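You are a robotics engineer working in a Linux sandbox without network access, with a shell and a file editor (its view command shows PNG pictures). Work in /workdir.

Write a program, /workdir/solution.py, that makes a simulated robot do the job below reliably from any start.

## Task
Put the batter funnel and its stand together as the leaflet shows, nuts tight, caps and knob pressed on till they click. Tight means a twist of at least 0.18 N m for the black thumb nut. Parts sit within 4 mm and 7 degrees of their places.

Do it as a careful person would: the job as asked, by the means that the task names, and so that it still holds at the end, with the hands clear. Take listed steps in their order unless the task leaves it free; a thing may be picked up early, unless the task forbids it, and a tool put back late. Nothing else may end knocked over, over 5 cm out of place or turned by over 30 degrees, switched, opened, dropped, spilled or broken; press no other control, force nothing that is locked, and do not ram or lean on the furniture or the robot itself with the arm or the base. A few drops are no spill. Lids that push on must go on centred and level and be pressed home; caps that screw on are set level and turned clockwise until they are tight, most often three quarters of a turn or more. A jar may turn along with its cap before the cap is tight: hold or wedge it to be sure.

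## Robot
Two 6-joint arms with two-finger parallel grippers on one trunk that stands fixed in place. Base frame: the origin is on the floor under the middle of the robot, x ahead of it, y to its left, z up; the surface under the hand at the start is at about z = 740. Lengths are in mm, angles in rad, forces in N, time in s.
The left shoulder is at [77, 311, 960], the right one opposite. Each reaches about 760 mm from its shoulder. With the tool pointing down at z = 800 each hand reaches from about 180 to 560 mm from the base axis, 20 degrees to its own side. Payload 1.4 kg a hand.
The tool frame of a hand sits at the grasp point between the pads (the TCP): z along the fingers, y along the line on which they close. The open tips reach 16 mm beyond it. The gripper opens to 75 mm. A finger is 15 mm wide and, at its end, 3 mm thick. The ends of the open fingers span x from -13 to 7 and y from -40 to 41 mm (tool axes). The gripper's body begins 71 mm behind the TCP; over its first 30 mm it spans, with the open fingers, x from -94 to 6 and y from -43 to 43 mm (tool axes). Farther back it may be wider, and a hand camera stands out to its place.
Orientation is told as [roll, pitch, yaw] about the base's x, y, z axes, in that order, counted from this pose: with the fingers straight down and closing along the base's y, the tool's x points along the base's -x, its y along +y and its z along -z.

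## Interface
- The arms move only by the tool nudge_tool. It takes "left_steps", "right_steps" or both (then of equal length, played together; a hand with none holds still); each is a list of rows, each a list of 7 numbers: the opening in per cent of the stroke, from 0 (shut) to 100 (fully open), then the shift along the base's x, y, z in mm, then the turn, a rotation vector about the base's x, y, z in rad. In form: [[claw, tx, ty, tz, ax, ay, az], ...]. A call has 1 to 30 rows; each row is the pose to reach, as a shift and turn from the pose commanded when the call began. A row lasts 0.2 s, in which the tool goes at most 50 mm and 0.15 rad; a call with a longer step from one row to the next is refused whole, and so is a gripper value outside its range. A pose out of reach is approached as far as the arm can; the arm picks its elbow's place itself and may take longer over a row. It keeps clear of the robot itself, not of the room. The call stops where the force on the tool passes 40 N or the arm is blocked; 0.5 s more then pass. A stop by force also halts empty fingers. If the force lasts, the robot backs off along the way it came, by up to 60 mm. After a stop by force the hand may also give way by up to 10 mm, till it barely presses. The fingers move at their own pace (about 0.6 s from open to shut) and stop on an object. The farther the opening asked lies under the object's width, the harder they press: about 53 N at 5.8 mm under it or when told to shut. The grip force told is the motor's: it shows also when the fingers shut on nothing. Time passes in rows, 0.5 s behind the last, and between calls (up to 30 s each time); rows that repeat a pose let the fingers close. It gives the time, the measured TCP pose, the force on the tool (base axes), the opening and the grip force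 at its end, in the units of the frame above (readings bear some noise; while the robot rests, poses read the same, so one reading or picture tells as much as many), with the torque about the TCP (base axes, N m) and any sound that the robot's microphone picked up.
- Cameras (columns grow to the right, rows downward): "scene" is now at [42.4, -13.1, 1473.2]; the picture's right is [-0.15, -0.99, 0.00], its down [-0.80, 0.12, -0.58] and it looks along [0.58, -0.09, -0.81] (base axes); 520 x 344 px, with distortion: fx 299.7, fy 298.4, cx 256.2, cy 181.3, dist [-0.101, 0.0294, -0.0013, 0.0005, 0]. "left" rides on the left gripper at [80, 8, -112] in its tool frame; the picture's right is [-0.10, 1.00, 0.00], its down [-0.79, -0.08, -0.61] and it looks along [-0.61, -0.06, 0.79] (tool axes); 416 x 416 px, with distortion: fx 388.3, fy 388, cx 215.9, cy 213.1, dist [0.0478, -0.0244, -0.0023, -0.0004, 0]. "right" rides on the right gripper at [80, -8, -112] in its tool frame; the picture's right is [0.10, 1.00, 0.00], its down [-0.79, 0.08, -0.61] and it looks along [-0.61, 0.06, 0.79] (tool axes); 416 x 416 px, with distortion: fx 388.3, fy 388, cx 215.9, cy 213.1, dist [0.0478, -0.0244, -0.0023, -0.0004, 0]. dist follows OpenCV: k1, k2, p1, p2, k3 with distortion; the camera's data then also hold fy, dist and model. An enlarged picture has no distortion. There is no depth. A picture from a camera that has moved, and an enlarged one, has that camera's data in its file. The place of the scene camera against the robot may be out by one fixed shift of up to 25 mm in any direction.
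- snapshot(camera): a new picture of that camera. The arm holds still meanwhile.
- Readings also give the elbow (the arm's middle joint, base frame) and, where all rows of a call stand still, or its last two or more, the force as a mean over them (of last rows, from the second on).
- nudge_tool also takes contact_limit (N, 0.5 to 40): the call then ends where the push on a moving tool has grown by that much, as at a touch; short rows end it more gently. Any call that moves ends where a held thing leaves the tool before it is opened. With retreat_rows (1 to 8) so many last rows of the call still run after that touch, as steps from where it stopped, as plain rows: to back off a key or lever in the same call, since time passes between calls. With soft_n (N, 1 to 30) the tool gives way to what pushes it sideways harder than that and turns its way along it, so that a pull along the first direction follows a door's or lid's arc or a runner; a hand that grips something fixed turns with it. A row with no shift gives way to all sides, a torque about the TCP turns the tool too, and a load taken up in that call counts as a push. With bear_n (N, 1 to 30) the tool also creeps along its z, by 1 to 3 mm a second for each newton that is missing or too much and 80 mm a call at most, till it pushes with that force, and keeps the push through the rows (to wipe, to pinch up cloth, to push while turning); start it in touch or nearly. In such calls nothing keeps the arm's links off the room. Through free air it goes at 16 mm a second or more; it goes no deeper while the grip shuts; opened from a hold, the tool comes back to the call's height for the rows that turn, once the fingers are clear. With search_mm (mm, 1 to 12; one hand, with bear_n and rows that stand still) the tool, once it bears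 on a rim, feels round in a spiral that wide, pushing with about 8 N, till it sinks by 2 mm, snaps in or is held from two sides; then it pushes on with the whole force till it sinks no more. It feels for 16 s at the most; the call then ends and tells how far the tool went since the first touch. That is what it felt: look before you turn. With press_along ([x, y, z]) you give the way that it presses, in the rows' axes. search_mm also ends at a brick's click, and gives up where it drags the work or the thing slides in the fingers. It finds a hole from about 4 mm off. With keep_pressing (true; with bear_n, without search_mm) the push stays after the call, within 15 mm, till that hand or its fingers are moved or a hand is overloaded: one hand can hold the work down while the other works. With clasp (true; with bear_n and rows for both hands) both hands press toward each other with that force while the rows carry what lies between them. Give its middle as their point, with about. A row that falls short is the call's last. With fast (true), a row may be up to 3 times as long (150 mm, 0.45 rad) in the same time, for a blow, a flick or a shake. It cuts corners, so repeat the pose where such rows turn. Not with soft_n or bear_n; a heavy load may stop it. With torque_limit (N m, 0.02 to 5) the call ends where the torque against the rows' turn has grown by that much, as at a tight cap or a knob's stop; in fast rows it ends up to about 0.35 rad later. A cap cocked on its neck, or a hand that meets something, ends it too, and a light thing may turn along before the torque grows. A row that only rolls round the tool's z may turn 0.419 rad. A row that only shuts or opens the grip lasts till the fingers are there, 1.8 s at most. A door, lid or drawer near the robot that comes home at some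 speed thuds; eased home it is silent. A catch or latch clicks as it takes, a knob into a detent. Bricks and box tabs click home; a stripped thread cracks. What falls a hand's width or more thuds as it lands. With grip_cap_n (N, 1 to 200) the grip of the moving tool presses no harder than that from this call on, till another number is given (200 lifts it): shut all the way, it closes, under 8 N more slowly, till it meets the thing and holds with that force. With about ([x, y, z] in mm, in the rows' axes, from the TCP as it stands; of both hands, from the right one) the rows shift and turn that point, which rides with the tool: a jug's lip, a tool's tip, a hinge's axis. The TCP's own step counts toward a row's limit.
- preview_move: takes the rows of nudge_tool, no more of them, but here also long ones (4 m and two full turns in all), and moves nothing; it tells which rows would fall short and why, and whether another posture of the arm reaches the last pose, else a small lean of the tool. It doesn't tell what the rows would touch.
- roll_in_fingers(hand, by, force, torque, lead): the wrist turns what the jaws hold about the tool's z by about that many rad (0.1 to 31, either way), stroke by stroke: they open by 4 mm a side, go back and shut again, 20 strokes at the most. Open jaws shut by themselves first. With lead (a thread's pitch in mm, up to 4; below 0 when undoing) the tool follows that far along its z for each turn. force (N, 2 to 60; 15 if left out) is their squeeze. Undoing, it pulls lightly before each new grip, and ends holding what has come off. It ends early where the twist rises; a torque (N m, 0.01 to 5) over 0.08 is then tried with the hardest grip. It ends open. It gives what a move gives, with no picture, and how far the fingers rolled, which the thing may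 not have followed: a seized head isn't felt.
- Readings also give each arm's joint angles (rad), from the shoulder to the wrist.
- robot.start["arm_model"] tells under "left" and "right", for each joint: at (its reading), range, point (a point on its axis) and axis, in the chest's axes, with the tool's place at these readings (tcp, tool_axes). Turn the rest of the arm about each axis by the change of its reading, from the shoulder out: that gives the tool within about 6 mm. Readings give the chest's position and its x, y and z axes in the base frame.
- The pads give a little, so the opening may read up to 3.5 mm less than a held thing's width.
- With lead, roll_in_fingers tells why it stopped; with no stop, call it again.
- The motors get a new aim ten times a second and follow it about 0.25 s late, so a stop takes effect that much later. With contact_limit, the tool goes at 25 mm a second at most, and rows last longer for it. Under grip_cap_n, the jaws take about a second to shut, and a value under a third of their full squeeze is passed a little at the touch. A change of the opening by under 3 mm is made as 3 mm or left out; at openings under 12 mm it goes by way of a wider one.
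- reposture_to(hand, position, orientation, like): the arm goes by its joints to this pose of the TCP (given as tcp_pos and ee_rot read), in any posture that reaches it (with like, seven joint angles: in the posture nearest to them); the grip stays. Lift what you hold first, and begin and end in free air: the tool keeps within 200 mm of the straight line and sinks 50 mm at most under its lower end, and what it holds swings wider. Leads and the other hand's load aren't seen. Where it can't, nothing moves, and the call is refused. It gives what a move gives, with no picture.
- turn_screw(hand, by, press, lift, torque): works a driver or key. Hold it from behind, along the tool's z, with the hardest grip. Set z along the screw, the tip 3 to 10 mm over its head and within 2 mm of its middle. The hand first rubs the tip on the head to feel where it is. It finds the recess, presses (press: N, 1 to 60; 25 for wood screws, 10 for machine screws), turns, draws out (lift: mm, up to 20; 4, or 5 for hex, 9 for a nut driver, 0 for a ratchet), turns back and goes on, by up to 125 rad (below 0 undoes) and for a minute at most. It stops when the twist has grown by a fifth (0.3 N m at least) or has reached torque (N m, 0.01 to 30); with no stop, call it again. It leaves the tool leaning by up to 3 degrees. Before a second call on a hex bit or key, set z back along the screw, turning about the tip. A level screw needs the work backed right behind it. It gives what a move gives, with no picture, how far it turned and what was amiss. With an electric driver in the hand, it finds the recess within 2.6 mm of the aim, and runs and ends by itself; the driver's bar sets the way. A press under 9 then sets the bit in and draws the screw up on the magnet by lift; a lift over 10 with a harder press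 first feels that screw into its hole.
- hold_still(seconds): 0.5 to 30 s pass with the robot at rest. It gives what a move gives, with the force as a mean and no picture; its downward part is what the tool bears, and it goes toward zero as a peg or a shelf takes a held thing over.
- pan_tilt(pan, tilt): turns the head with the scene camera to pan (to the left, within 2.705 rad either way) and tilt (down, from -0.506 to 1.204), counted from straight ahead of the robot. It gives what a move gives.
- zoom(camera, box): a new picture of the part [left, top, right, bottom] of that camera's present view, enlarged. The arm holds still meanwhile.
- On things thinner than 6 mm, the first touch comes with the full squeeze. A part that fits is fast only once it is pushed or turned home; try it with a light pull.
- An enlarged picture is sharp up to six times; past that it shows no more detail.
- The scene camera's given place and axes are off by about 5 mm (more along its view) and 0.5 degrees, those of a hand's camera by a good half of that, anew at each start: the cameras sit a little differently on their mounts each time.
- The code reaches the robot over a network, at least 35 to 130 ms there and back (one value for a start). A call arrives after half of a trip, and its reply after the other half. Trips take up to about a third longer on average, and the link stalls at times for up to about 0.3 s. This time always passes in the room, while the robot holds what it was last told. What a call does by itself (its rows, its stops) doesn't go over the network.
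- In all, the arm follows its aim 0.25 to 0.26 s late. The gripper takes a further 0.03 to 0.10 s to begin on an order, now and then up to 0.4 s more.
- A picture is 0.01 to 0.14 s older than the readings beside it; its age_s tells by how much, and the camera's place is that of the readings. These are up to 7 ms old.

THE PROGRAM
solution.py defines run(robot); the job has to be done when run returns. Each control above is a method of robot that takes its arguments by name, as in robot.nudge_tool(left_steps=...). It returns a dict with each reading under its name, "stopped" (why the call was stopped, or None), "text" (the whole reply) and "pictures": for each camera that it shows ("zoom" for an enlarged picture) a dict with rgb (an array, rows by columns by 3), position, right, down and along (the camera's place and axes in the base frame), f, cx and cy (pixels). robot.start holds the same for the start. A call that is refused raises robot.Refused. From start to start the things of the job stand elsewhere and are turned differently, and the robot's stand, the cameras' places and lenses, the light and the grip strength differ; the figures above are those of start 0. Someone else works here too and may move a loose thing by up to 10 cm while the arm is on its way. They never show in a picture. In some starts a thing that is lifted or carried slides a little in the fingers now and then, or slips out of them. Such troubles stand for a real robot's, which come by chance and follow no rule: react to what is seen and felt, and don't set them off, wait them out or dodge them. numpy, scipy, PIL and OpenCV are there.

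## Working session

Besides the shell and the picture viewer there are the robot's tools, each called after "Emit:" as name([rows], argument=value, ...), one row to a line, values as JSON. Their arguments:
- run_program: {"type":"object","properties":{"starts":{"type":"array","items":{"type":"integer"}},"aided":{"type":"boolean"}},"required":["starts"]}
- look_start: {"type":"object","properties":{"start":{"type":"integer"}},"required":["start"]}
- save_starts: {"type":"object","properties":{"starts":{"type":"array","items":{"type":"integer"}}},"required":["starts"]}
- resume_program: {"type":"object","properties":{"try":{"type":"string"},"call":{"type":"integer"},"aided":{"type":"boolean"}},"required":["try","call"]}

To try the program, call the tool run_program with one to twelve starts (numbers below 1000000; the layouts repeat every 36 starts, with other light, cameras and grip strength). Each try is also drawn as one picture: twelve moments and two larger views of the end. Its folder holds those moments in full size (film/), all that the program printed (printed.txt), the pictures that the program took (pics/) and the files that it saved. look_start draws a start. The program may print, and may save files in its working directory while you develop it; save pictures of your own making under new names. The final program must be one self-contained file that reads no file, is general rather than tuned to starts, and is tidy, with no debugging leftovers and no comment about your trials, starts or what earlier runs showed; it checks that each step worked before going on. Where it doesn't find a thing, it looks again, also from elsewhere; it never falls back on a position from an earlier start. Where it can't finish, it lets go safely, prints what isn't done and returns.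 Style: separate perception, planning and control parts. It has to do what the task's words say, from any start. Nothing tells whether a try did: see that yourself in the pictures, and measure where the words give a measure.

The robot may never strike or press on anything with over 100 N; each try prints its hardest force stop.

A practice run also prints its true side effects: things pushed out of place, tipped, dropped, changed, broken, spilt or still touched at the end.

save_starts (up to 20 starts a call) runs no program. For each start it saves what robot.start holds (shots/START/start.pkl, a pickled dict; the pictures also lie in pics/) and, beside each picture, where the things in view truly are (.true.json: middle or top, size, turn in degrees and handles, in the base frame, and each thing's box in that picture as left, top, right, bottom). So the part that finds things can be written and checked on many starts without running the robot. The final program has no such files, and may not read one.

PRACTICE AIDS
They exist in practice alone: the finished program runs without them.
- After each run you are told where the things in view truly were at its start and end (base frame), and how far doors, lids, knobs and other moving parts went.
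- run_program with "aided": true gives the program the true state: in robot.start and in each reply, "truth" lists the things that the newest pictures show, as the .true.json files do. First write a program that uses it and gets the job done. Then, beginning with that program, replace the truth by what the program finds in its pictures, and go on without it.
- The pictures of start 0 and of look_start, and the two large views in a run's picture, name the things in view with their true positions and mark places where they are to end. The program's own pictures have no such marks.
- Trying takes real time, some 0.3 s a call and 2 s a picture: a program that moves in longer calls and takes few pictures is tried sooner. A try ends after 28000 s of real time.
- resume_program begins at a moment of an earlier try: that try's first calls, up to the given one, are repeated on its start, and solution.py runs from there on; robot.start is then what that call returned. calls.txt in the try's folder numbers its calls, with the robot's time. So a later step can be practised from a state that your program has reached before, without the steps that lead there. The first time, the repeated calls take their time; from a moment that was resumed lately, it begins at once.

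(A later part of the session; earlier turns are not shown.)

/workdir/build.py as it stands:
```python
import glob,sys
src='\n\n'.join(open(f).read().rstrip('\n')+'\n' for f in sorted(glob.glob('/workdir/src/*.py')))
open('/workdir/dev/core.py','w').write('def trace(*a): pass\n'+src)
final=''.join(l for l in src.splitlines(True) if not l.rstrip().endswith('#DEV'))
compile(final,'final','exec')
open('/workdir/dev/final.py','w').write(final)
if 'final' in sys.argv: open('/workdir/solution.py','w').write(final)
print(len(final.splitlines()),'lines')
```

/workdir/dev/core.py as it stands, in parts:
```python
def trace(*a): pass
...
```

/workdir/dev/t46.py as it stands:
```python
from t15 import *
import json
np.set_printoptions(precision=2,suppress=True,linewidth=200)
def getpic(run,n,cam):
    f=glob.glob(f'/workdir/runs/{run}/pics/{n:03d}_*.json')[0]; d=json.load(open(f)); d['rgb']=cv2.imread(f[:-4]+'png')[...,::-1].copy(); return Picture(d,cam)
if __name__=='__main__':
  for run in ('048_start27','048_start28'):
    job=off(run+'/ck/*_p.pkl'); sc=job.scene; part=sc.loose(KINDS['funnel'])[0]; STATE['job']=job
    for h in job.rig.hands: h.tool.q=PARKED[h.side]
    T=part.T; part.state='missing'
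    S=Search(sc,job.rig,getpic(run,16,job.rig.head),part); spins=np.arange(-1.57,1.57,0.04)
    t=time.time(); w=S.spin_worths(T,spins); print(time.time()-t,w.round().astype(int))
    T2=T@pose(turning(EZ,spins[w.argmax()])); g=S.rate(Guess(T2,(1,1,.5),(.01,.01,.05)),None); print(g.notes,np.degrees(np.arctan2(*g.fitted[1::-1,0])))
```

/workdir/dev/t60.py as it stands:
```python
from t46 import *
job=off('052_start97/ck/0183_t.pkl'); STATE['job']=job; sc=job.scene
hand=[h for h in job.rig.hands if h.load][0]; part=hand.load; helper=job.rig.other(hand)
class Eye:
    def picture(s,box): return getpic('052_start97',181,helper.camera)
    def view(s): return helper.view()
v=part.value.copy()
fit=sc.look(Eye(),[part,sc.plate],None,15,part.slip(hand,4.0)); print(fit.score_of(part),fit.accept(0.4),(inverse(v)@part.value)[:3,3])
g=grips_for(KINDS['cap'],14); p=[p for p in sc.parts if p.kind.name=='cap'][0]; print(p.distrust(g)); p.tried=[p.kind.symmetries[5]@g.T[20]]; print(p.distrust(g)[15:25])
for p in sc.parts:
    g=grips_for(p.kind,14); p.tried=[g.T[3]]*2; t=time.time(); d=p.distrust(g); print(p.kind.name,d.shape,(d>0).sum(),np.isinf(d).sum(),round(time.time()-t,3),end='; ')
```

```bash
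cd /workdir/dev; sed -i 's/^hand=\[h for.*/hand=job.rig.hands[0]; part=[p for p in sc.known() if p.kind.name=="leg"][0]; part.hand_over(hand.tool,FIXED); part.state="held"; helper=job.rig.other(hand)/' t60.py; timeout 20 python3 t60.py; cd ..; python3 build.py final; awk 'length>120' solution.py | wc -l; cp solution.py final_053.py
cat >> solution.py <<'EOF'


# Practice only: end the try after a set span of real time.
import time as _time

_run = run


class _Late(BaseException):
    pass


class _Timed:
    def __init__(self, robot):
        self._robot, self._began = robot, _time.clock_gettime(_time.CLOCK_MONOTONIC)

    def __getattr__(self, name):
        if name != "Refused" and _time.clock_gettime(_time.CLOCK_MONOTONIC) - self._began > 3690:
            raise _Late
        return getattr(self._robot, name)


def run(robot):
    try:
        _run(_Timed(robot))
    except _Late:
        print("CUT OFF by the practice time limit")
EOF
python3 -c "import solution; print('ok')"; grep -n "robot" src/i_control.py src/[a-h]*.py | head -12
```

```text
0.0 False [0. 0. 0.]
0.0
[0. 0. 0. 0. 0. 3. 0. 0. 0. 0.]
wide nozzle (432,) 12 1 0.006; narrow nozzle (432,) 12 1 0.005; drip cup (432,) 12 1 0.005; leg (432,) 12 1 0.006; leg (432,) 12 1 0.005; leg (432,) 12 1 0.004; carrier ring (1144,) 8 1 0.001; cap (432,) 12 1 0.004; cap (432,) 12 1 0.004; cap (432,) 12 1 0.004; funnel (936,) 8 1 0.001; valve rod (216,) 6 1 0.002; spring (216,) 12 1 0.004; bridge (208,) 16 1 0.0; thumb nut (432,) 12 1 0.004; thumb nut (432,) 12 1 0.004; knob (432,) 12 1 0.005; 3176 lines
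0
ok
src/i_control.py:2:# Control: the robot, its hands and cameras
src/i_control.py:235:    """The robot: its latest readings, the belief about it, its head and hands.
src/i_control.py:240:    def __init__(self, robot):
src/i_control.py:241:        self.robot, self.reply = robot, robot.start
src/i_control.py:245:        self.lens = robot.start["pictures"]["scene"]
src/i_control.py:258:            reply = getattr(self.robot, name)(**arguments)
src/i_control.py:259:        except self.robot.Refused as refusal:
src/i_control.py:260:            raise Trouble(f"the robot refused: {refusal}") from refusal
src/h_planning.py:54:        The robot shuns its own trunk going by the readings, not the truth.
```

Emit:
run_program(starts=[74,75,76,77,78,85,86,88,98,102])

```text
start 74: the program ran to its end; ended at 1134 s after 1022 calls; force stops 0; side effects: none; picture: runs/054_start74/film.png
truly, at the start (base frame, mm): stand leg middle [610.0, 397.0, 828.0], turned -90.0 degrees; stand leg middle [610.0, 339.0, 828.0], turned -90.0 degrees; drip cup middle [617.0, 256.0, 763.0], turned -105.0 degrees; narrow nozzle middle [426.0, -101.0, 763.0], turned -95.0 degrees; wide nozzle middle [511.0, -120.0, 763.0], turned -138.0 degrees; carrier ring middle [463.0, 380.0, 785.0], turned -90.0 degrees; steel batter funnel middle [555.0, -240.0, 815.0], turned -90.0 degrees; valve rod middle [600.0, -85.0, 832.0], turned -90.0 degrees; valve spring middle [339.0, 31.0, 765.0], turned 74.0 degrees; valve bridge middle [440.0, -240.0, 765.0], turned -90.0 degrees; leg cap middle [338.0, 314.0, 759.0], turned 26.0 degrees; leg cap middle [479.0, 265.0, 759.0], turned -17.0 degrees; leg cap middle [328.0, 371.0, 759.0], turned 28.0 degrees; black thumb nut middle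 [370.0, -200.0, 759.0], turned -90.0 degrees; black thumb nut middle [486.0, -372.0, 753.0], turned 0.0 degrees; valve knob middle [549.0, 226.0, 763.0], turned -140.0 degrees
truly, at the end (base frame, mm): stand leg middle [432.0, 16.0, 842.0], turned -135.0 degrees; stand leg middle [561.0, 70.0, 842.0], turned -133.0 degrees; stand leg middle [431.0, 124.0, 842.0], turned -120.0 degrees; drip cup middle [485.0, 70.0, 777.0], turned -135.0 degrees; narrow nozzle middle [387.0, 94.0, 777.0], turned -79.0 degrees; wide nozzle middle [388.0, 46.0, 777.0], turned -49.0 degrees; carrier ring middle [494.0, 70.0, 925.0], turned -90.0 degrees; steel batter funnel middle [484.0, 69.0, 866.0], turned -90.0 degrees; valve rod middle [484.0, 70.0, 885.0], turned -58.0 degrees; valve spring middle [483.0, 70.0, 916.0], turned 66.0 degrees; valve bridge middle [434.0, -208.0, 765.0], turned 180.0 degrees; leg cap middle [431.0, 124.0, 916.0], turned 11.0 degrees; leg cap middle [561.0, 70.0, 916.0], turned -46.0 degrees; leg cap middle [432.0, 16.0, 916.0], turned -16.0 degrees; black thumb nut middle [376.0, -182.0, 759.0], turned -123.0 degrees; black thumb nut middle [486.0, -372.0, 753.0], turned 0.0 degrees
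140 s  wide nozzle: fitted
178 s  narrow nozzle: fitted
228 s  drip cup: fitted
266 s  far leg: fitted
300 s  left leg: fitted
345 s  right leg: fitted
388 s  carrier ring: fitted
427 s  cap on the far leg: fitted
470 s  cap on the left leg: fitted
519 s  cap on the right leg: fitted
561 s  funnel: fitted
596 s  valve rod: fitted
638 s  spring: fitted
659 s  bridge: the fingers don't get round it
678 s  bridge: the right arm has no free way
728 s  bridge: the fingers missed it
732 s  bridge: it isn't where it was seen
778 s  bridge: the fingers missed it
782 s  bridge: it isn't where it was seen
905 s  bridge: it is nowhere to be seen
1032 s  bridge: it is nowhere to be seen
1131 s  bridge: it is nowhere to be seen
Stopped: the bridge can't be fitted. Not done: bridge, left thumb nut, right thumb nut, knob

start 75: the program ran to its end; ended at 1468 s after 1234 calls; force stops 0; side effects: dropper nut is still touched; picture: runs/054_start75/film.png
truly, at the start (base frame, mm): stand leg middle [610.0, 405.0, 828.0], turned -90.0 degrees; drip cup middle [314.0, 63.0, 760.0], turned 77.0 degrees; narrow nozzle middle [429.0, 214.0, 763.0], turned -149.0 degrees; wide nozzle middle [328.0, -140.0, 763.0], turned -172.0 degrees; carrier ring middle [463.0, 330.0, 785.0], turned -90.0 degrees; steel batter funnel middle [591.0, -368.0, 815.0], turned -134.0 degrees; valve rod middle [600.0, -135.0, 832.0], turned -90.0 degrees; valve bridge middle [440.0, -290.0, 765.0], turned -90.0 degrees; leg cap middle [639.0, 191.0, 759.0], turned 12.0 degrees; leg cap middle [331.0, 306.0, 759.0], turned -75.0 degrees; leg cap middle [338.0, -76.0, 759.0], turned -148.0 degrees; black thumb nut middle [370.0, -250.0, 759.0], turned -90.0 degrees; black thumb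 nut middle [394.0, -336.0, 759.0], turned -136.0 degrees; valve knob middle [408.0, -171.0, 763.0], turned -109.0 degrees; enamel foot plate middle [473.0, 20.0, 771.0], turned -90.0 degrees; bamboo parts board middle [485.0, 20.0, 758.0], turned -90.0 degrees
truly, at the end (base frame, mm): stand leg middle [432.0, -33.0, 844.0], turned -141.0 degrees; stand leg middle [563.0, 20.0, 842.0], turned -126.0 degrees; stand leg middle [433.0, 75.0, 842.0], turned -121.0 degrees; drip cup middle [486.0, 20.0, 777.0], turned 110.0 degrees; narrow nozzle middle [387.0, 44.0, 777.0], turned -161.0 degrees; wide nozzle middle [387.0, -3.0, 777.0], turned -141.0 degrees; carrier ring middle [497.0, 21.0, 926.0], turned -91.0 degrees; steel batter funnel middle [488.0, 21.0, 867.0], turned -91.0 degrees; valve rod middle [488.0, 22.0, 886.0], turned -76.0 degrees; valve spring middle [488.0, 23.0, 917.0], turned -159.0 degrees; valve bridge middle [488.0, 22.0, 926.0], turned 89.0 degrees; leg cap middle [433.0, -32.0, 918.0], turned -56.0 degrees; leg cap middle [435.0, 76.0, 916.0], turned -62.0 degrees; leg cap middle [565.0, 20.0, 916.0], turned -150.0 degrees; black thumb nut middle [490.0, 98.0, 944.0], turned -72.0 degrees; black thumb nut middle [487.0, -54.0, 947.0], turned -73.0 degrees
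140 s  wide nozzle: fitted
180 s  narrow nozzle: fitted
283 s  drip cup: it doesn't go in
309 s  drip cup: fitted
345 s  far leg: fitted
389 s  left leg: fitted
404 s  right leg: the fingers don't get round it
445 s  right leg: fitted
478 s  carrier ring: fitted
534 s  cap on the far leg: fitted
578 s  cap on the left leg: fitted
631 s  cap on the right leg: fitted
689 s  funnel: fitted
722 s  valve rod: fitted
798 s  spring: fitted
846 s  bridge: fitted
1174 s  left thumb nut: fitted
CUT OFF by the practice time limit

start 76: the program ran to its end; ended at 1568 s after 1150 calls; force stops 0; side effects: dropper knob is still touched; picture: runs/054_start76/film.png
truly, at the start (base frame, mm): stand leg middle [560.0, 305.0, 828.0], turned -90.0 degrees; stand leg middle [560.0, 247.0, 828.0], turned -90.0 degrees; stand leg middle [560.0, 189.0, 828.0], turned -90.0 degrees; drip cup middle [570.0, 113.0, 763.0], turned -167.0 degrees; narrow nozzle middle [454.0, -247.0, 763.0], turned 129.0 degrees; wide nozzle middle [340.0, -342.0, 763.0], turned -13.0 degrees; carrier ring middle [413.0, 230.0, 785.0], turned -90.0 degrees; steel batter funnel middle [505.0, -390.0, 815.0], turned -90.0 degrees; valve rod middle [550.0, -235.0, 832.0], turned -90.0 degrees; valve spring middle [279.0, -284.0, 765.0], turned -40.0 degrees; valve bridge middle [390.0, -390.0, 765.0], turned -90.0 degrees; leg cap middle [282.0, 30.0, 759.0], turned 177.0 degrees; leg cap middle [249.0, 189.0, 747.0], turned 61.0 degrees; leg cap middle [262.0, -125.0, 749.0], turned -97.0 degrees; black thumb nut middle [287.0, -347.0, 759.0], turned -117.0 degrees; black thumb nut middle [304.0, -439.0, 759.0], turned -23.0 degrees
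truly, at the end (base frame, mm): stand leg middle [510.0, -81.0, 842.0], turned -153.0 degrees; stand leg middle [380.0, -134.0, 842.0], turned -142.0 degrees; stand leg middle [381.0, -26.0, 842.0], turned -132.0 degrees; drip cup middle [436.0, -81.0, 777.0], turned -149.0 degrees; narrow nozzle middle [337.0, -56.0, 777.0], turned 158.0 degrees; wide nozzle middle [336.0, -104.0, 777.0], turned 34.0 degrees; carrier ring middle [442.0, -81.0, 926.0], turned -92.0 degrees; steel batter funnel middle [434.0, -82.0, 866.0], turned -91.0 degrees; valve rod middle [434.0, -82.0, 885.0], turned -60.0 degrees; valve spring middle [435.0, -81.0, 916.0], turned -13.0 degrees; valve bridge middle [434.0, -81.0, 925.0], turned 88.0 degrees; leg cap middle [510.0, -83.0, 916.0], turned 143.0 degrees; leg cap middle [378.0, -133.0, 916.0], turned 21.0 degrees; leg cap middle [381.0, -26.0, 916.0], turned 122.0 degrees; black thumb nut middle [432.0, -157.0, 945.0], turned -54.0 degrees; black thumb nut middle [436.0, -5.0, 945.0], turned 31.0 degrees
167 s  wide nozzle: fitted
215 s  narrow nozzle: fitted
262 s  drip cup: fitted
302 s  far leg: fitted
341 s  left leg: fitted
385 s  right leg: fitted
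421 s  carrier ring: fitted
472 s  cap on the far leg: fitted
488 s  cap on the left leg: it has gone from between the fingers
552 s  cap on the left leg: fitted
643 s  cap on the right leg: it isn't seen at its place
678 s  cap on the right leg: fitted
718 s  funnel: fitted
760 s  valve rod: fitted
806 s  spring: fitted
860 s  bridge: fitted
1219 s  left thumb nut: fitted
1544 s  right thumb nut: fitted
CUT OFF by the practice time limit

start 77: the program ran to its end; ended at 1466 s after 1188 calls; force stops 0; side effects: dropper nut is still touched; picture: runs/054_start77/film.png
truly, at the start (base frame, mm): stand leg middle [660.0, 355.0, 828.0], turned -90.0 degrees; stand leg middle [660.0, 297.0, 828.0], turned -90.0 degrees; stand leg middle [660.0, 239.0, 828.0], turned -90.0 degrees; drip cup middle [369.0, 210.0, 761.0], turned 59.0 degrees; narrow nozzle middle [386.0, -22.0, 763.0], turned -10.0 degrees; wide nozzle middle [342.0, -227.0, 750.0], turned -101.0 degrees; carrier ring middle [513.0, 280.0, 785.0], turned -90.0 degrees; steel batter funnel middle [638.0, -353.0, 815.0], turned -69.0 degrees; valve rod middle [650.0, -185.0, 832.0], turned -90.0 degrees; valve spring middle [434.0, -232.0, 765.0], turned -90.0 degrees; valve bridge middle [466.0, -417.0, 760.0], turned 104.0 degrees; leg cap middle [602.0, 119.0, 759.0], turned 118.0 degrees; leg cap middle [379.0, 49.0, 759.0], turned -168.0 degrees; leg cap middle [533.0, -193.0, 759.0], turned 175.0 degrees; black thumb nut middle [420.0, -300.0, 759.0], turned -90.0 degrees; black thumb nut middle [385.0, -365.0, 759.0], turned 57.0 degrees
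truly, at the end (base frame, mm): stand leg middle [483.0, 24.0, 842.0], turned -124.0 degrees; stand leg middle [612.0, -30.0, 842.0], turned -122.0 degrees; stand leg middle [482.0, -83.0, 842.0], turned -131.0 degrees; drip cup middle [536.0, -30.0, 777.0], turned 28.0 degrees; narrow nozzle middle [437.0, -6.0, 777.0], turned -9.0 degrees; wide nozzle middle [438.0, -53.0, 777.0], turned 146.0 degrees; carrier ring middle [546.0, -29.0, 926.0], turned -90.0 degrees; steel batter funnel middle [537.0, -29.0, 866.0], turned -90.0 degrees; valve rod middle [537.0, -29.0, 885.0], turned -76.0 degrees; valve spring middle [537.0, -29.0, 916.0], turned -62.0 degrees; valve bridge middle [537.0, -29.0, 925.0], turned -91.0 degrees; leg cap middle [484.0, 25.0, 916.0], turned 129.0 degrees; leg cap middle [614.0, -30.0, 916.0], turned -152.0 degrees; leg cap middle [483.0, -83.0, 916.0], turned 179.0 degrees; black thumb nut middle [539.0, 47.0, 945.0], turned -75.0 degrees; black thumb nut middle [537.0, -105.0, 945.0], turned 112.0 degrees
175 s  wide nozzle: fitted
213 s  narrow nozzle: fitted
293 s  drip cup: fitted
354 s  far leg: fitted
387 s  left leg: fitted
427 s  right leg: fitted
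460 s  carrier ring: fitted
509 s  cap on the far leg: fitted
555 s  cap on the left leg: fitted
600 s  cap on the right leg: fitted
651 s  funnel: fitted
688 s  valve rod: fitted
722 s  spring: fitted
813 s  bridge: fitted
1153 s  left thumb nut: fitted
CUT OFF by the practice time limit

start 78: the program ran to its end; ended at 1592 s after 1204 calls; force stops 0; side effects: dropper knob is still touched; picture: runs/054_start78/film.png
truly, at the start (base frame, mm): stand leg middle [560.0, 239.0, 828.0], turned -90.0 degrees; drip cup middle [505.0, 140.0, 763.0], turned -90.0 degrees; narrow nozzle middle [320.0, -175.0, 763.0], turned -90.0 degrees; wide nozzle middle [353.0, -221.0, 763.0], turned -176.0 degrees; carrier ring middle [413.0, 280.0, 785.0], turned -90.0 degrees; steel batter funnel middle [500.0, -390.0, 815.0], turned 79.0 degrees; valve rod middle [550.0, -185.0, 832.0], turned -90.0 degrees; valve spring middle [261.0, -418.0, 746.0], turned -94.0 degrees; valve bridge middle [390.0, -340.0, 765.0], turned -90.0 degrees; leg cap middle [261.0, 42.0, 749.0], turned 88.0 degrees; leg cap middle [239.0, 209.0, 747.0], turned -157.0 degrees; leg cap middle [593.0, 122.0, 759.0], turned -62.0 degrees; black thumb nut middle [320.0, -300.0, 759.0], turned -90.0 degrees; black thumb nut middle [282.0, -384.0, 759.0], turned 9.0 degrees; valve knob middle [279.0, -128.0, 763.0], turned -19.0 degrees; enamel foot plate middle [423.0, -30.0, 771.0], turned -90.0 degrees
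truly, at the end (base frame, mm): stand leg middle [381.0, 24.0, 842.0], turned -141.0 degrees; stand leg middle [381.0, -84.0, 842.0], turned -112.0 degrees; drip cup middle [434.0, -31.0, 777.0], turned -119.0 degrees; narrow nozzle middle [337.0, -6.0, 777.0], turned -67.0 degrees; wide nozzle middle [336.0, -54.0, 777.0], turned -147.0 degrees; carrier ring middle [444.0, -30.0, 925.0], turned -90.0 degrees; steel batter funnel middle [435.0, -29.0, 866.0], turned 90.0 degrees; valve rod middle [435.0, -29.0, 885.0], turned -75.0 degrees; valve spring middle [436.0, -30.0, 916.0], turned -37.0 degrees; valve bridge middle [435.0, -29.0, 925.0], turned 90.0 degrees; leg cap middle [381.0, 23.0, 916.0], turned 172.0 degrees; leg cap middle [382.0, -84.0, 916.0], turned -171.0 degrees; leg cap middle [511.0, -30.0, 916.0], turned -56.0 degrees; black thumb nut middle [435.0, 46.0, 945.0], turned -4.0 degrees; black thumb nut middle [435.0, -106.0, 945.0], turned 90.0 degrees; valve knob middle [435.0, -31.0, 983.0], turned -48.0 degrees
145 s  cap: it has gone from between the fingers
147 s  cap: it isn't where it was seen
205 s  wide nozzle: fitted
248 s  narrow nozzle: fitted
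296 s  drip cup: fitted
334 s  far leg: fitted
372 s  left leg: fitted
420 s  right leg: fitted
474 s  carrier ring: fitted
531 s  cap on the far leg: fitted
607 s  cap on the left leg: fitted
696 s  cap on the right leg: fitted
735 s  funnel: fitted
748 s  valve rod: the fingers don't get round it
785 s  valve rod: fitted
858 s  spring: fitted
910 s  bridge: fitted
1256 s  left thumb nut: fitted
1558 s  right thumb nut: fitted
CUT OFF by the practice time limit

start 85: the program ran to its end; ended at 1400 s after 1048 calls; force stops 0; side effects: none; picture: runs/054_start85/film.png
truly, at the start (base frame, mm): stand leg middle [560.0, 347.0, 828.0], turned -90.0 degrees; stand leg middle [560.0, 289.0, 828.0], turned -90.0 degrees; drip cup middle [287.0, 300.0, 763.0], turned 82.0 degrees; narrow nozzle middle [362.0, 197.0, 763.0], turned 5.0 degrees; wide nozzle middle [278.0, 0.0, 763.0], turned -15.0 degrees; carrier ring middle [413.0, 330.0, 785.0], turned -90.0 degrees; steel batter funnel middle [493.0, -332.0, 815.0], turned -97.0 degrees; valve rod middle [550.0, -135.0, 832.0], turned -90.0 degrees; valve spring middle [338.0, -168.0, 765.0], turned -42.0 degrees; valve bridge middle [390.0, -290.0, 765.0], turned -90.0 degrees; leg cap middle [265.0, 145.0, 747.0], turned -96.0 degrees; leg cap middle [580.0, 193.0, 759.0], turned -110.0 degrees; leg cap middle [282.0, 40.0, 759.0], turned 117.0 degrees; black thumb nut middle [301.0, -385.0, 759.0], turned -106.0 degrees; valve knob middle [464.0, -175.0, 763.0], turned 163.0 degrees; enamel foot plate middle [422.0, 20.0, 771.0], turned -90.0 degrees
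truly, at the end (base frame, mm): stand leg middle [511.0, 21.0, 842.0], turned -148.0 degrees; stand leg middle [381.0, -33.0, 842.0], turned -138.0 degrees; stand leg middle [381.0, 74.0, 842.0], turned -130.0 degrees; drip cup middle [436.0, 19.0, 777.0], turned -6.0 degrees; narrow nozzle middle [337.0, 45.0, 777.0], turned -23.0 degrees; wide nozzle middle [338.0, -4.0, 777.0], turned -23.0 degrees; carrier ring middle [443.0, 20.0, 925.0], turned -90.0 degrees; steel batter funnel middle [435.0, 21.0, 866.0], turned -90.0 degrees; valve rod middle [434.0, 21.0, 885.0], turned -60.0 degrees; valve spring middle [435.0, 21.0, 916.0], turned -6.0 degrees; valve bridge middle [435.0, 21.0, 925.0], turned -89.0 degrees; leg cap middle [381.0, -33.0, 916.0], turned 158.0 degrees; leg cap middle [511.0, 21.0, 916.0], turned -123.0 degrees; leg cap middle [380.0, 73.0, 916.0], turned 170.0 degrees; black thumb nut middle [435.0, -56.0, 945.0], turned -121.0 degrees; black thumb nut middle [434.0, 96.0, 945.0], turned -12.0 degrees
167 s  wide nozzle: fitted
209 s  narrow nozzle: fitted
251 s  drip cup: fitted
288 s  far leg: fitted
317 s  left leg: fitted
360 s  right leg: fitted
397 s  carrier ring: fitted
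440 s  cap on the far leg: fitted
477 s  cap on the left leg: fitted
533 s  cap on the right leg: fitted
602 s  funnel: fitted
639 s  valve rod: fitted
679 s  spring: fitted
723 s  bridge: fitted
1038 s  left thumb nut: fitted
1346 s  right thumb nut: fitted
1392 s  knob: fitted
The funnel and its stand are put together.

start 86: the program ran to its end; ended at 1521 s after 1510 calls; force stops 0; side effects: dropper nut is still touched; picture: runs/054_start86/film.png
truly, at the start (base frame, mm): stand leg middle [610.0, 289.0, 828.0], turned -90.0 degrees; drip cup middle [512.0, 190.0, 763.0], turned 117.0 degrees; narrow nozzle middle [288.0, 103.0, 749.0], turned -146.0 degrees; wide nozzle middle [462.0, -167.0, 763.0], turned -1.0 degrees; carrier ring middle [463.0, 330.0, 785.0], turned -90.0 degrees; steel batter funnel middle [553.0, -322.0, 815.0], turned 94.0 degrees; valve rod middle [600.0, -135.0, 832.0], turned -90.0 degrees; valve spring middle [405.0, -158.0, 765.0], turned -179.0 degrees; valve bridge middle [440.0, -290.0, 765.0], turned -90.0 degrees; leg cap middle [360.0, 205.0, 759.0], turned 44.0 degrees; leg cap middle [313.0, 208.0, 747.0], turned 78.0 degrees; leg cap middle [336.0, 305.0, 759.0], turned 30.0 degrees; black thumb nut middle [370.0, -250.0, 759.0], turned -90.0 degrees; black thumb nut middle [365.0, -402.0, 759.0], turned 39.0 degrees; valve knob middle [298.0, 65.0, 753.0], turned -101.0 degrees; enamel foot plate middle [472.0, 20.0, 771.0], turned -90.0 degrees
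truly, at the end (base frame, mm): stand leg middle [433.0, 75.0, 842.0], turned -134.0 degrees; stand leg middle [433.0, -33.0, 842.0], turned -130.0 degrees; stand leg middle [563.0, 22.0, 842.0], turned -126.0 degrees; drip cup middle [486.0, 20.0, 777.0], turned 100.0 degrees; narrow nozzle middle [387.0, 44.0, 777.0], turned -159.0 degrees; wide nozzle middle [387.0, -5.0, 777.0], turned 28.0 degrees; carrier ring middle [497.0, 23.0, 926.0], turned -89.0 degrees; steel batter funnel middle [488.0, 24.0, 866.0], turned 91.0 degrees; valve rod middle [488.0, 24.0, 886.0], turned -75.0 degrees; valve spring middle [488.0, 23.0, 916.0], turned -143.0 degrees; valve bridge middle [489.0, 24.0, 925.0], turned -89.0 degrees; leg cap middle [565.0, 25.0, 916.0], turned 82.0 degrees; leg cap middle [436.0, -32.0, 916.0], turned 98.0 degrees; leg cap middle [434.0, 75.0, 917.0], turned 27.0 degrees; black thumb nut middle [488.0, 99.0, 945.0], turned -72.0 degrees; black thumb nut middle [490.0, -53.0, 951.0], turned 78.0 degrees
154 s  wide nozzle: fitted
271 s  narrow nozzle: fitted
321 s  drip cup: fitted
357 s  far leg: fitted
399 s  left leg: fitted
441 s  right leg: fitted
478 s  carrier ring: fitted
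519 s  cap on the far leg: fitted
560 s  cap on the left leg: fitted
639 s  cap on the right leg: fitted
681 s  funnel: fitted
712 s  valve rod: fitted
758 s  spring: fitted
801 s  bridge: fitted
1127 s  left thumb nut: fitted
1217 s  right thumb nut: it doesn't go in
1306 s  right thumb nut: it doesn't go in
1406 s  right thumb nut: it doesn't go in
1473 s  right thumb nut: it doesn't go in
CUT OFF by the practice time limit

start 88: the program ran to its end; ended at 1597 s after 1279 calls; force stops 0; side effects: dropper nut is still touched; picture: runs/054_start88/film.png
truly, at the start (base frame, mm): stand leg middle [560.0, 355.0, 828.0], turned -90.0 degrees; stand leg middle [560.0, 297.0, 828.0], turned -90.0 degrees; stand leg middle [560.0, 239.0, 828.0], turned -90.0 degrees; drip cup middle [553.0, 125.0, 763.0], turned 139.0 degrees; narrow nozzle middle [236.0, -15.0, 749.0], turned -17.0 degrees; wide nozzle middle [290.0, -243.0, 763.0], turned -162.0 degrees; carrier ring middle [413.0, 280.0, 785.0], turned -90.0 degrees; steel batter funnel middle [517.0, -400.0, 815.0], turned -127.0 degrees; valve rod middle [550.0, -185.0, 832.0], turned -90.0 degrees; valve spring middle [473.0, -233.0, 765.0], turned -179.0 degrees; valve bridge middle [390.0, -340.0, 765.0], turned -90.0 degrees; leg cap middle [608.0, 242.0, 749.0], turned 93.0 degrees; leg cap middle [283.0, -174.0, 759.0], turned -122.0 degrees; leg cap middle [263.0, 10.0, 749.0], turned -112.0 degrees; black thumb nut middle [320.0, -300.0, 759.0], turned -90.0 degrees; black thumb nut middle [328.0, -411.0, 759.0], turned 127.0 degrees
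truly, at the end (base frame, mm): stand leg middle [385.0, 27.0, 842.0], turned -129.0 degrees; stand leg middle [382.0, -81.0, 842.0], turned -136.0 degrees; drip cup middle [438.0, -28.0, 777.0], turned 109.0 degrees; narrow nozzle middle [339.0, -2.0, 777.0], turned 66.0 degrees; wide nozzle middle [338.0, -50.0, 777.0], turned -132.0 degrees; carrier ring middle [446.0, -30.0, 926.0], turned -92.0 degrees; steel batter funnel middle [437.0, -29.0, 866.0], turned -92.0 degrees; valve rod middle [437.0, -29.0, 885.0], turned -77.0 degrees; valve spring middle [437.0, -29.0, 916.0], turned -173.0 degrees; valve bridge middle [437.0, -29.0, 925.0], turned 88.0 degrees; leg cap middle [382.0, -81.0, 916.0], turned 49.0 degrees; leg cap middle [513.0, -32.0, 916.0], turned -147.0 degrees; leg cap middle [385.0, 26.0, 916.0], turned -121.0 degrees; black thumb nut middle [435.0, -105.0, 946.0], turned -18.0 degrees; black thumb nut middle [440.0, 46.0, 945.0], turned -160.0 degrees; valve knob middle [346.0, -214.0, 763.0], turned 140.0 degrees
221 s  wide nozzle: fitted
355 s  narrow nozzle: fitted
375 s  drip cup: the fingers don't get round it
414 s  drip cup: fitted
457 s  far leg: fitted
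520 s  left leg: fitted
560 s  right leg: fitted
595 s  carrier ring: fitted
646 s  cap on the far leg: fitted
721 s  cap on the left leg: fitted
803 s  cap on the right leg: fitted
852 s  funnel: it doesn't sit right
870 s  funnel: fitted
902 s  valve rod: fitted
946 s  spring: fitted
988 s  bridge: fitted
1064 s  left thumb nut: the fingers missed it
1352 s  left thumb nut: fitted
CUT OFF by the practice time limit

start 98: the program ran to its end; ended at 1486 s after 1157 calls; force stops 0; side effects: dropper knob is still touched; picture: runs/054_start98/film.png
truly, at the start (base frame, mm): stand leg middle [610.0, 255.0, 828.0], turned -90.0 degrees; stand leg middle [610.0, 197.0, 828.0], turned -90.0 degrees; stand leg middle [610.0, 139.0, 828.0], turned -90.0 degrees; drip cup middle [465.0, 47.0, 763.0], turned 167.0 degrees; narrow nozzle middle [521.0, -337.0, 763.0], turned -59.0 degrees; wide nozzle middle [280.0, -233.0, 749.0], turned -9.0 degrees; carrier ring middle [463.0, 180.0, 785.0], turned -90.0 degrees; steel batter funnel middle [578.0, -497.0, 815.0], turned 146.0 degrees; valve rod middle [600.0, -285.0, 832.0], turned -90.0 degrees; valve spring middle [348.0, -360.0, 765.0], turned -127.0 degrees; valve bridge middle [440.0, -440.0, 765.0], turned -90.0 degrees; leg cap middle [309.0, -95.0, 749.0], turned -80.0 degrees; leg cap middle [292.0, 88.0, 747.0], turned 165.0 degrees; black thumb nut middle [370.0, -400.0, 759.0], turned -90.0 degrees; black thumb nut middle [332.0, -543.0, 759.0], turned -88.0 degrees; valve knob middle [438.0, -312.0, 763.0], turned 53.0 degrees
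truly, at the end (base frame, mm): stand leg middle [431.0, -76.0, 842.0], turned -145.0 degrees; stand leg middle [431.0, -184.0, 842.0], turned -135.0 degrees; drip cup middle [485.0, -131.0, 777.0], turned 138.0 degrees; narrow nozzle middle [387.0, -106.0, 777.0], turned -13.0 degrees; wide nozzle middle [387.0, -154.0, 777.0], turned -22.0 degrees; carrier ring middle [494.0, -130.0, 925.0], turned -90.0 degrees; steel batter funnel middle [485.0, -131.0, 866.0], turned -90.0 degrees; valve rod middle [485.0, -131.0, 885.0], turned -75.0 degrees; valve spring middle [485.0, -132.0, 916.0], turned -51.0 degrees; valve bridge middle [484.0, -130.0, 925.0], turned 90.0 degrees; leg cap middle [561.0, -130.0, 916.0], turned -43.0 degrees; leg cap middle [431.0, -76.0, 916.0], turned 30.0 degrees; leg cap middle [431.0, -184.0, 916.0], turned -164.0 degrees; black thumb nut middle [485.0, -206.0, 945.0], turned -59.0 degrees; black thumb nut middle [486.0, -54.0, 945.0], turned -30.0 degrees; valve knob middle [438.0, -313.0, 763.0], turned 53.0 degrees
168 s  wide nozzle: fitted
198 s  narrow nozzle: fitted
237 s  drip cup: fitted
274 s  far leg: fitted
310 s  left leg: fitted
352 s  right leg: fitted
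400 s  carrier ring: fitted
449 s  cap on the far leg: fitted
534 s  cap on the left leg: fitted
679 s  cap on the right leg: fitted
722 s  funnel: fitted
766 s  valve rod: fitted
803 s  spring: fitted
844 s  bridge: fitted
1162 s  left thumb nut: fitted
1477 s  right thumb nut: fitted
CUT OFF by the practice time limit

start 102: the program ran to its end; ended at 1421 s after 1162 calls; force stops 0; side effects: none; picture: runs/054_start102/film.png
truly, at the start (base frame, mm): stand leg middle [560.0, 347.0, 828.0], turned -90.0 degrees; stand leg middle [560.0, 289.0, 828.0], turned -90.0 degrees; drip cup middle [557.0, 211.0, 763.0], turned 7.0 degrees; narrow nozzle middle [491.0, -124.0, 763.0], turned 49.0 degrees; wide nozzle middle [242.0, -273.0, 749.0], turned -116.0 degrees; carrier ring middle [413.0, 330.0, 785.0], turned -90.0 degrees; steel batter funnel middle [505.0, -290.0, 815.0], turned -90.0 degrees; valve rod middle [550.0, -135.0, 832.0], turned -90.0 degrees; valve bridge middle [330.0, -406.0, 753.0], turned 147.0 degrees; leg cap middle [282.0, 307.0, 759.0], turned -127.0 degrees; leg cap middle [308.0, 230.0, 759.0], turned 78.0 degrees; leg cap middle [362.0, 193.0, 759.0], turned -89.0 degrees; black thumb nut middle [320.0, -250.0, 759.0], turned -90.0 degrees; black thumb nut middle [424.0, -284.0, 759.0], turned 1.0 degrees; valve knob middle [247.0, 54.0, 753.0], turned -102.0 degrees; enamel foot plate middle [422.0, 20.0, 771.0], turned -90.0 degrees
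truly, at the end (base frame, mm): stand leg middle [381.0, -34.0, 842.0], turned -149.0 degrees; stand leg middle [381.0, 74.0, 842.0], turned -129.0 degrees; drip cup middle [435.0, 19.0, 777.0], turned -23.0 degrees; narrow nozzle middle [337.0, 44.0, 777.0], turned 110.0 degrees; wide nozzle middle [338.0, -4.0, 777.0], turned 127.0 degrees; carrier ring middle [443.0, 20.0, 925.0], turned -90.0 degrees; steel batter funnel middle [435.0, 21.0, 866.0], turned -90.0 degrees; valve rod middle [435.0, 21.0, 885.0], turned -61.0 degrees; valve spring middle [435.0, 22.0, 916.0], turned 156.0 degrees; valve bridge middle [435.0, 21.0, 925.0], turned -90.0 degrees; leg cap middle [382.0, -34.0, 916.0], turned 159.0 degrees; leg cap middle [381.0, 73.0, 916.0], turned 85.0 degrees; leg cap middle [511.0, 21.0, 916.0], turned -80.0 degrees; black thumb nut middle [435.0, -56.0, 945.0], turned -117.0 degrees; black thumb nut middle [435.0, 96.0, 945.0], turned 40.0 degrees; valve knob middle [435.0, 21.0, 965.0], turned -131.0 degrees
190 s  wide nozzle: fitted
232 s  narrow nozzle: fitted
276 s  drip cup: fitted
310 s  far leg: fitted
342 s  left leg: fitted
380 s  right leg: fitted
417 s  carrier ring: fitted
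460 s  cap on the far leg: fitted
507 s  cap on the left leg: fitted
556 s  cap on the right leg: fitted
596 s  funnel: fitted
626 s  valve rod: fitted
663 s  spring: fitted
689 s  bridge: this grip doesn't reach its place
728 s  bridge: fitted
1028 s  left thumb nut: fitted
1328 s  right thumb nut: fitted
1412 s  knob: fitted
The funnel and its stand are put together.
```

```bash
cd /workdir; cp final_053.py solution.py; python3 -c "import solution; print('ok', solution.run)"; grep -c "Practice\|#DEV\|trace(" solution.py; tail -22 solution.py
```

```text
ok <function run at 0x7f404a7c67a0>
0
        """Let go safely of what is still held, and take the hands away."""
        for hand in self.rig.hands:
            with suppress(*SETBACKS):
                self.recover(keep_load=False)
            with suppress(*SETBACKS):
                self.park(hand)


def run(robot):
    job = Job(robot)
    try:
        job.prepare()
        job.clear_site()
        for place in PLACES:
            job.complete(place)
            if job.rig.popped:
                job.mend()
    except SETBACKS as trouble:
        print(f"Stopped: {trouble}. Not done: " + ", ".join(p.name for p in PLACES if p not in job.done))
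    else:
        print("The funnel and its stand are put together.")
    job.finish()
```

View /workdir/runs/054_start85/film.png

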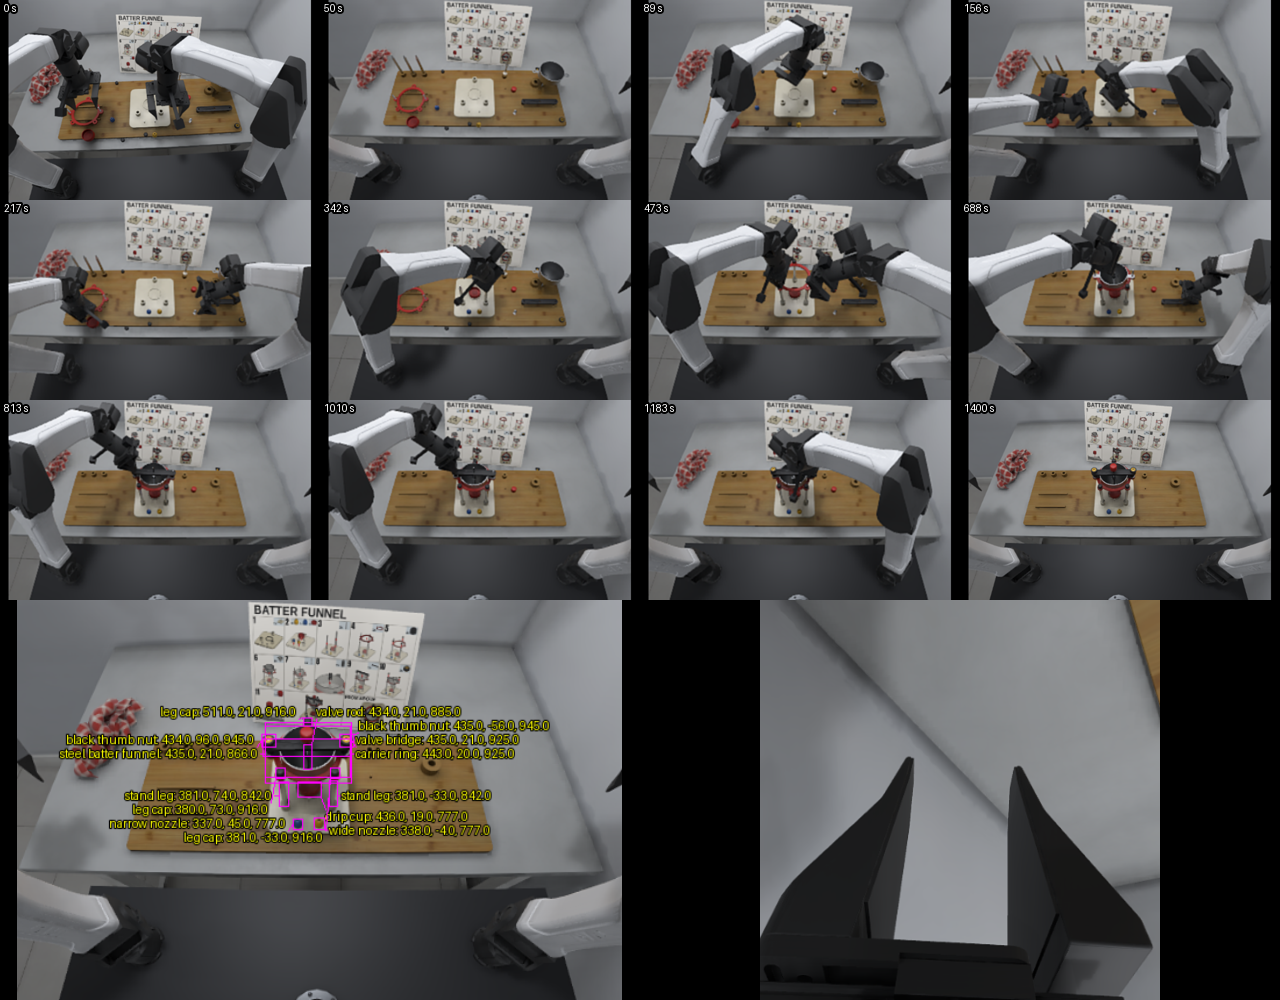

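View /workdir/runs/054_start102/film.png

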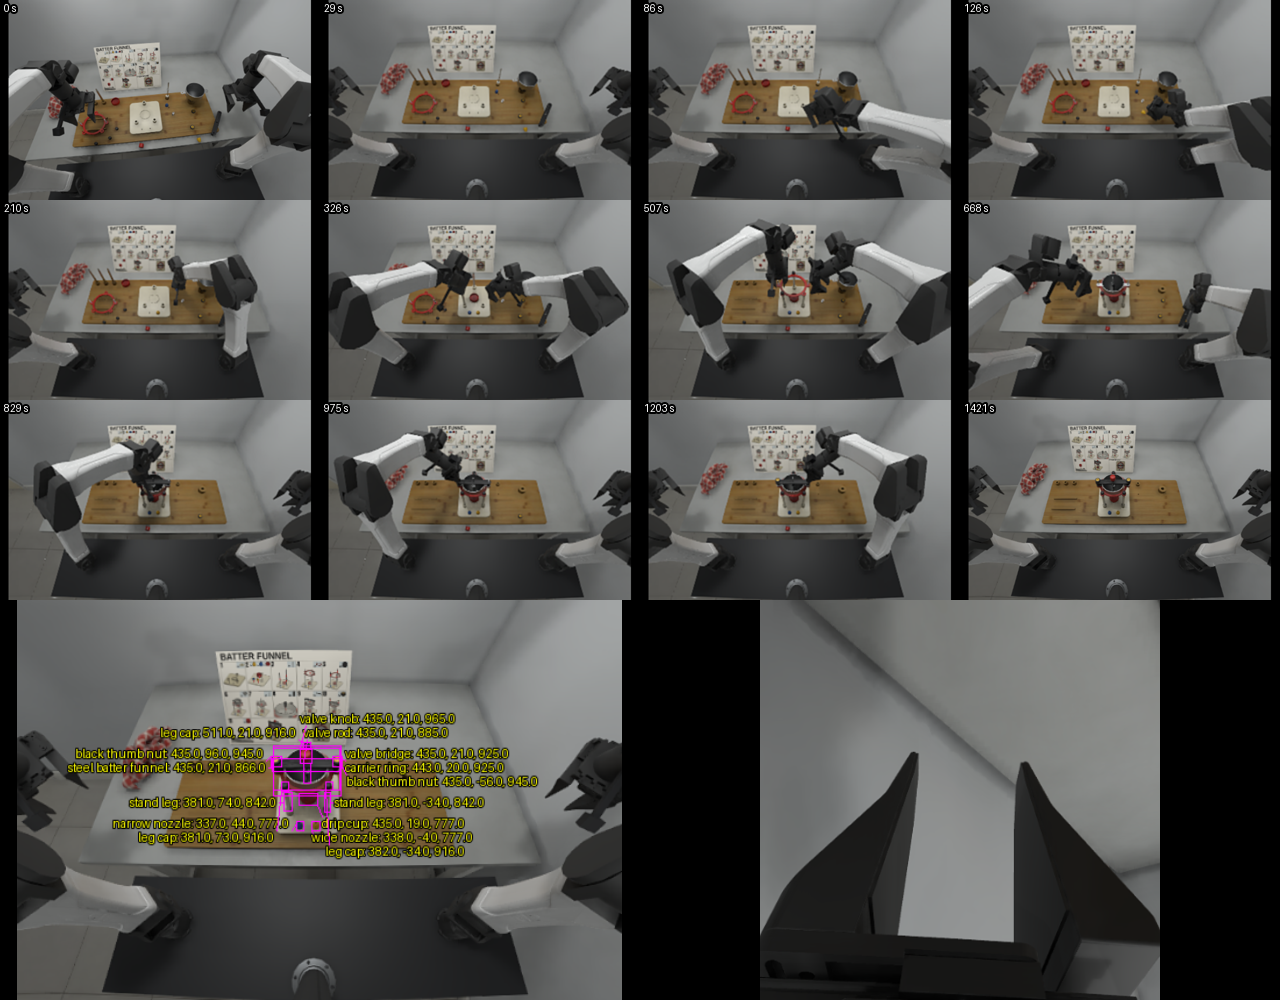

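View /workdir/runs/054_start74/film.png

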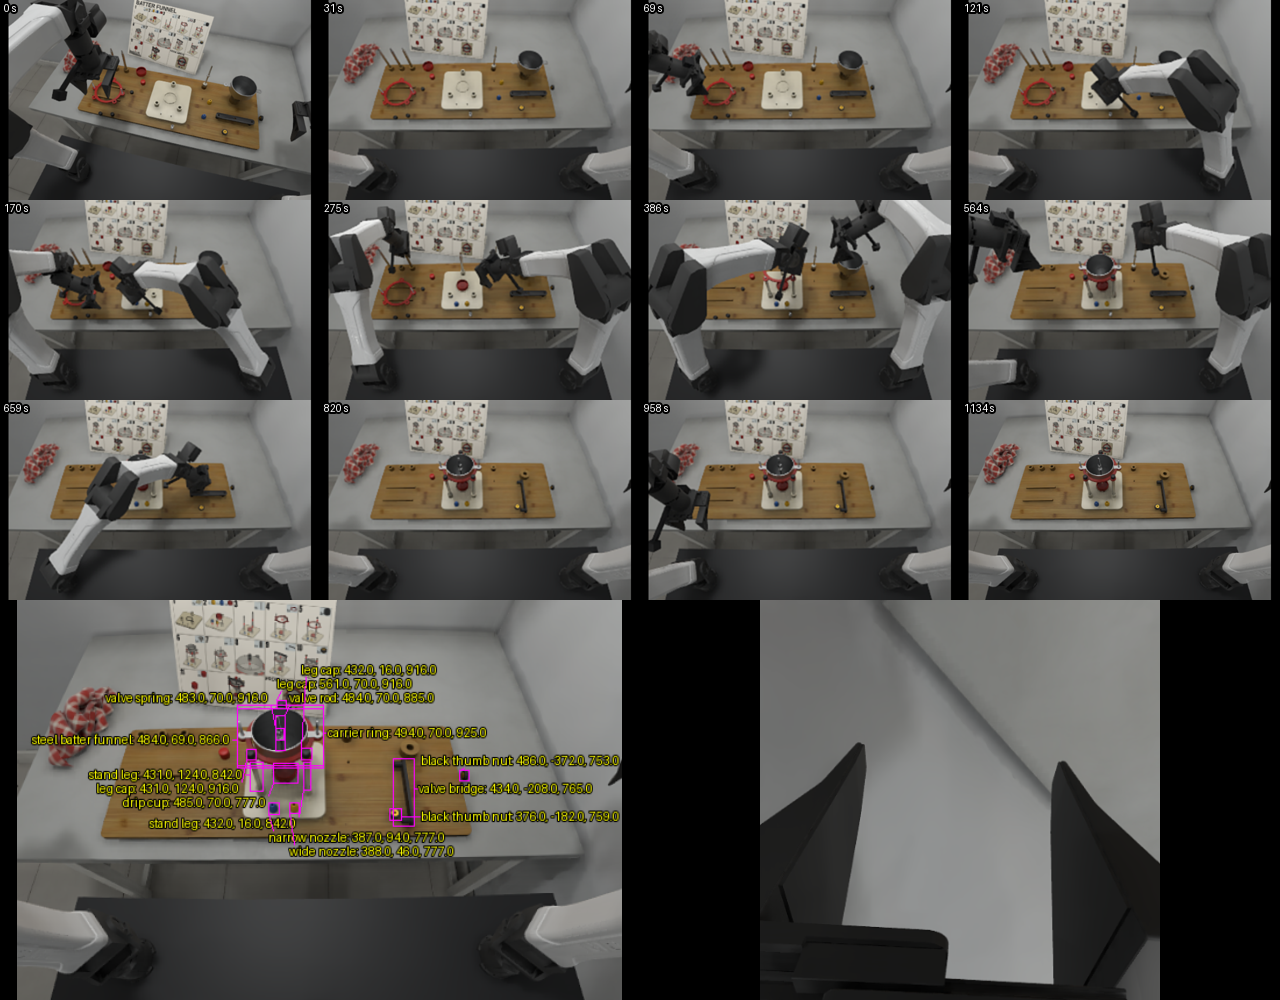

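```bash
cd /workdir; diff solution.py runs/054_start85/solution.py; grep -l "CUT OFF" runs/054_start*/printed.txt; grep -il "slip" runs/054_start*/printed.txt; grep -ic "thud" runs/054_start*/calls.txt
```

```text
3176a3177,3203
> 
> 
> # Practice only: end the try after a set span of real time.
> import time as _time
> 
> _run = run
> 
> 
> class _Late(BaseException):
>     pass
> 
> 
> class _Timed:
>     def __init__(self, robot):
>         self._robot, self._began = robot, _time.clock_gettime(_time.CLOCK_MONOTONIC)
> 
>     def __getattr__(self, name):
>         if name != "Refused" and _time.clock_gettime(_time.CLOCK_MONOTONIC) - self._began > 3690:
>             raise _Late
>         return getattr(self._robot, name)
> 
> 
> def run(robot):
>     try:
>         _run(_Timed(robot))
>     except _Late:
>         print("CUT OFF by the practice time limit")
runs/054_start75/printed.txt
runs/054_start76/printed.txt
runs/054_start77/printed.txt
runs/054_start78/printed.txt
runs/054_start86/printed.txt
runs/054_start88/printed.txt
runs/054_start98/printed.txt
runs/054_start102/calls.txt:0
runs/054_start74/calls.txt:0
runs/054_start75/calls.txt:0
runs/054_start76/calls.txt:0
runs/054_start77/calls.txt:0
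runs/054_start78/calls.txt:0
runs/054_start85/calls.txt:0
runs/054_start86/calls.txt:0
runs/054_start88/calls.txt:0
runs/054_start98/calls.txt:0
```

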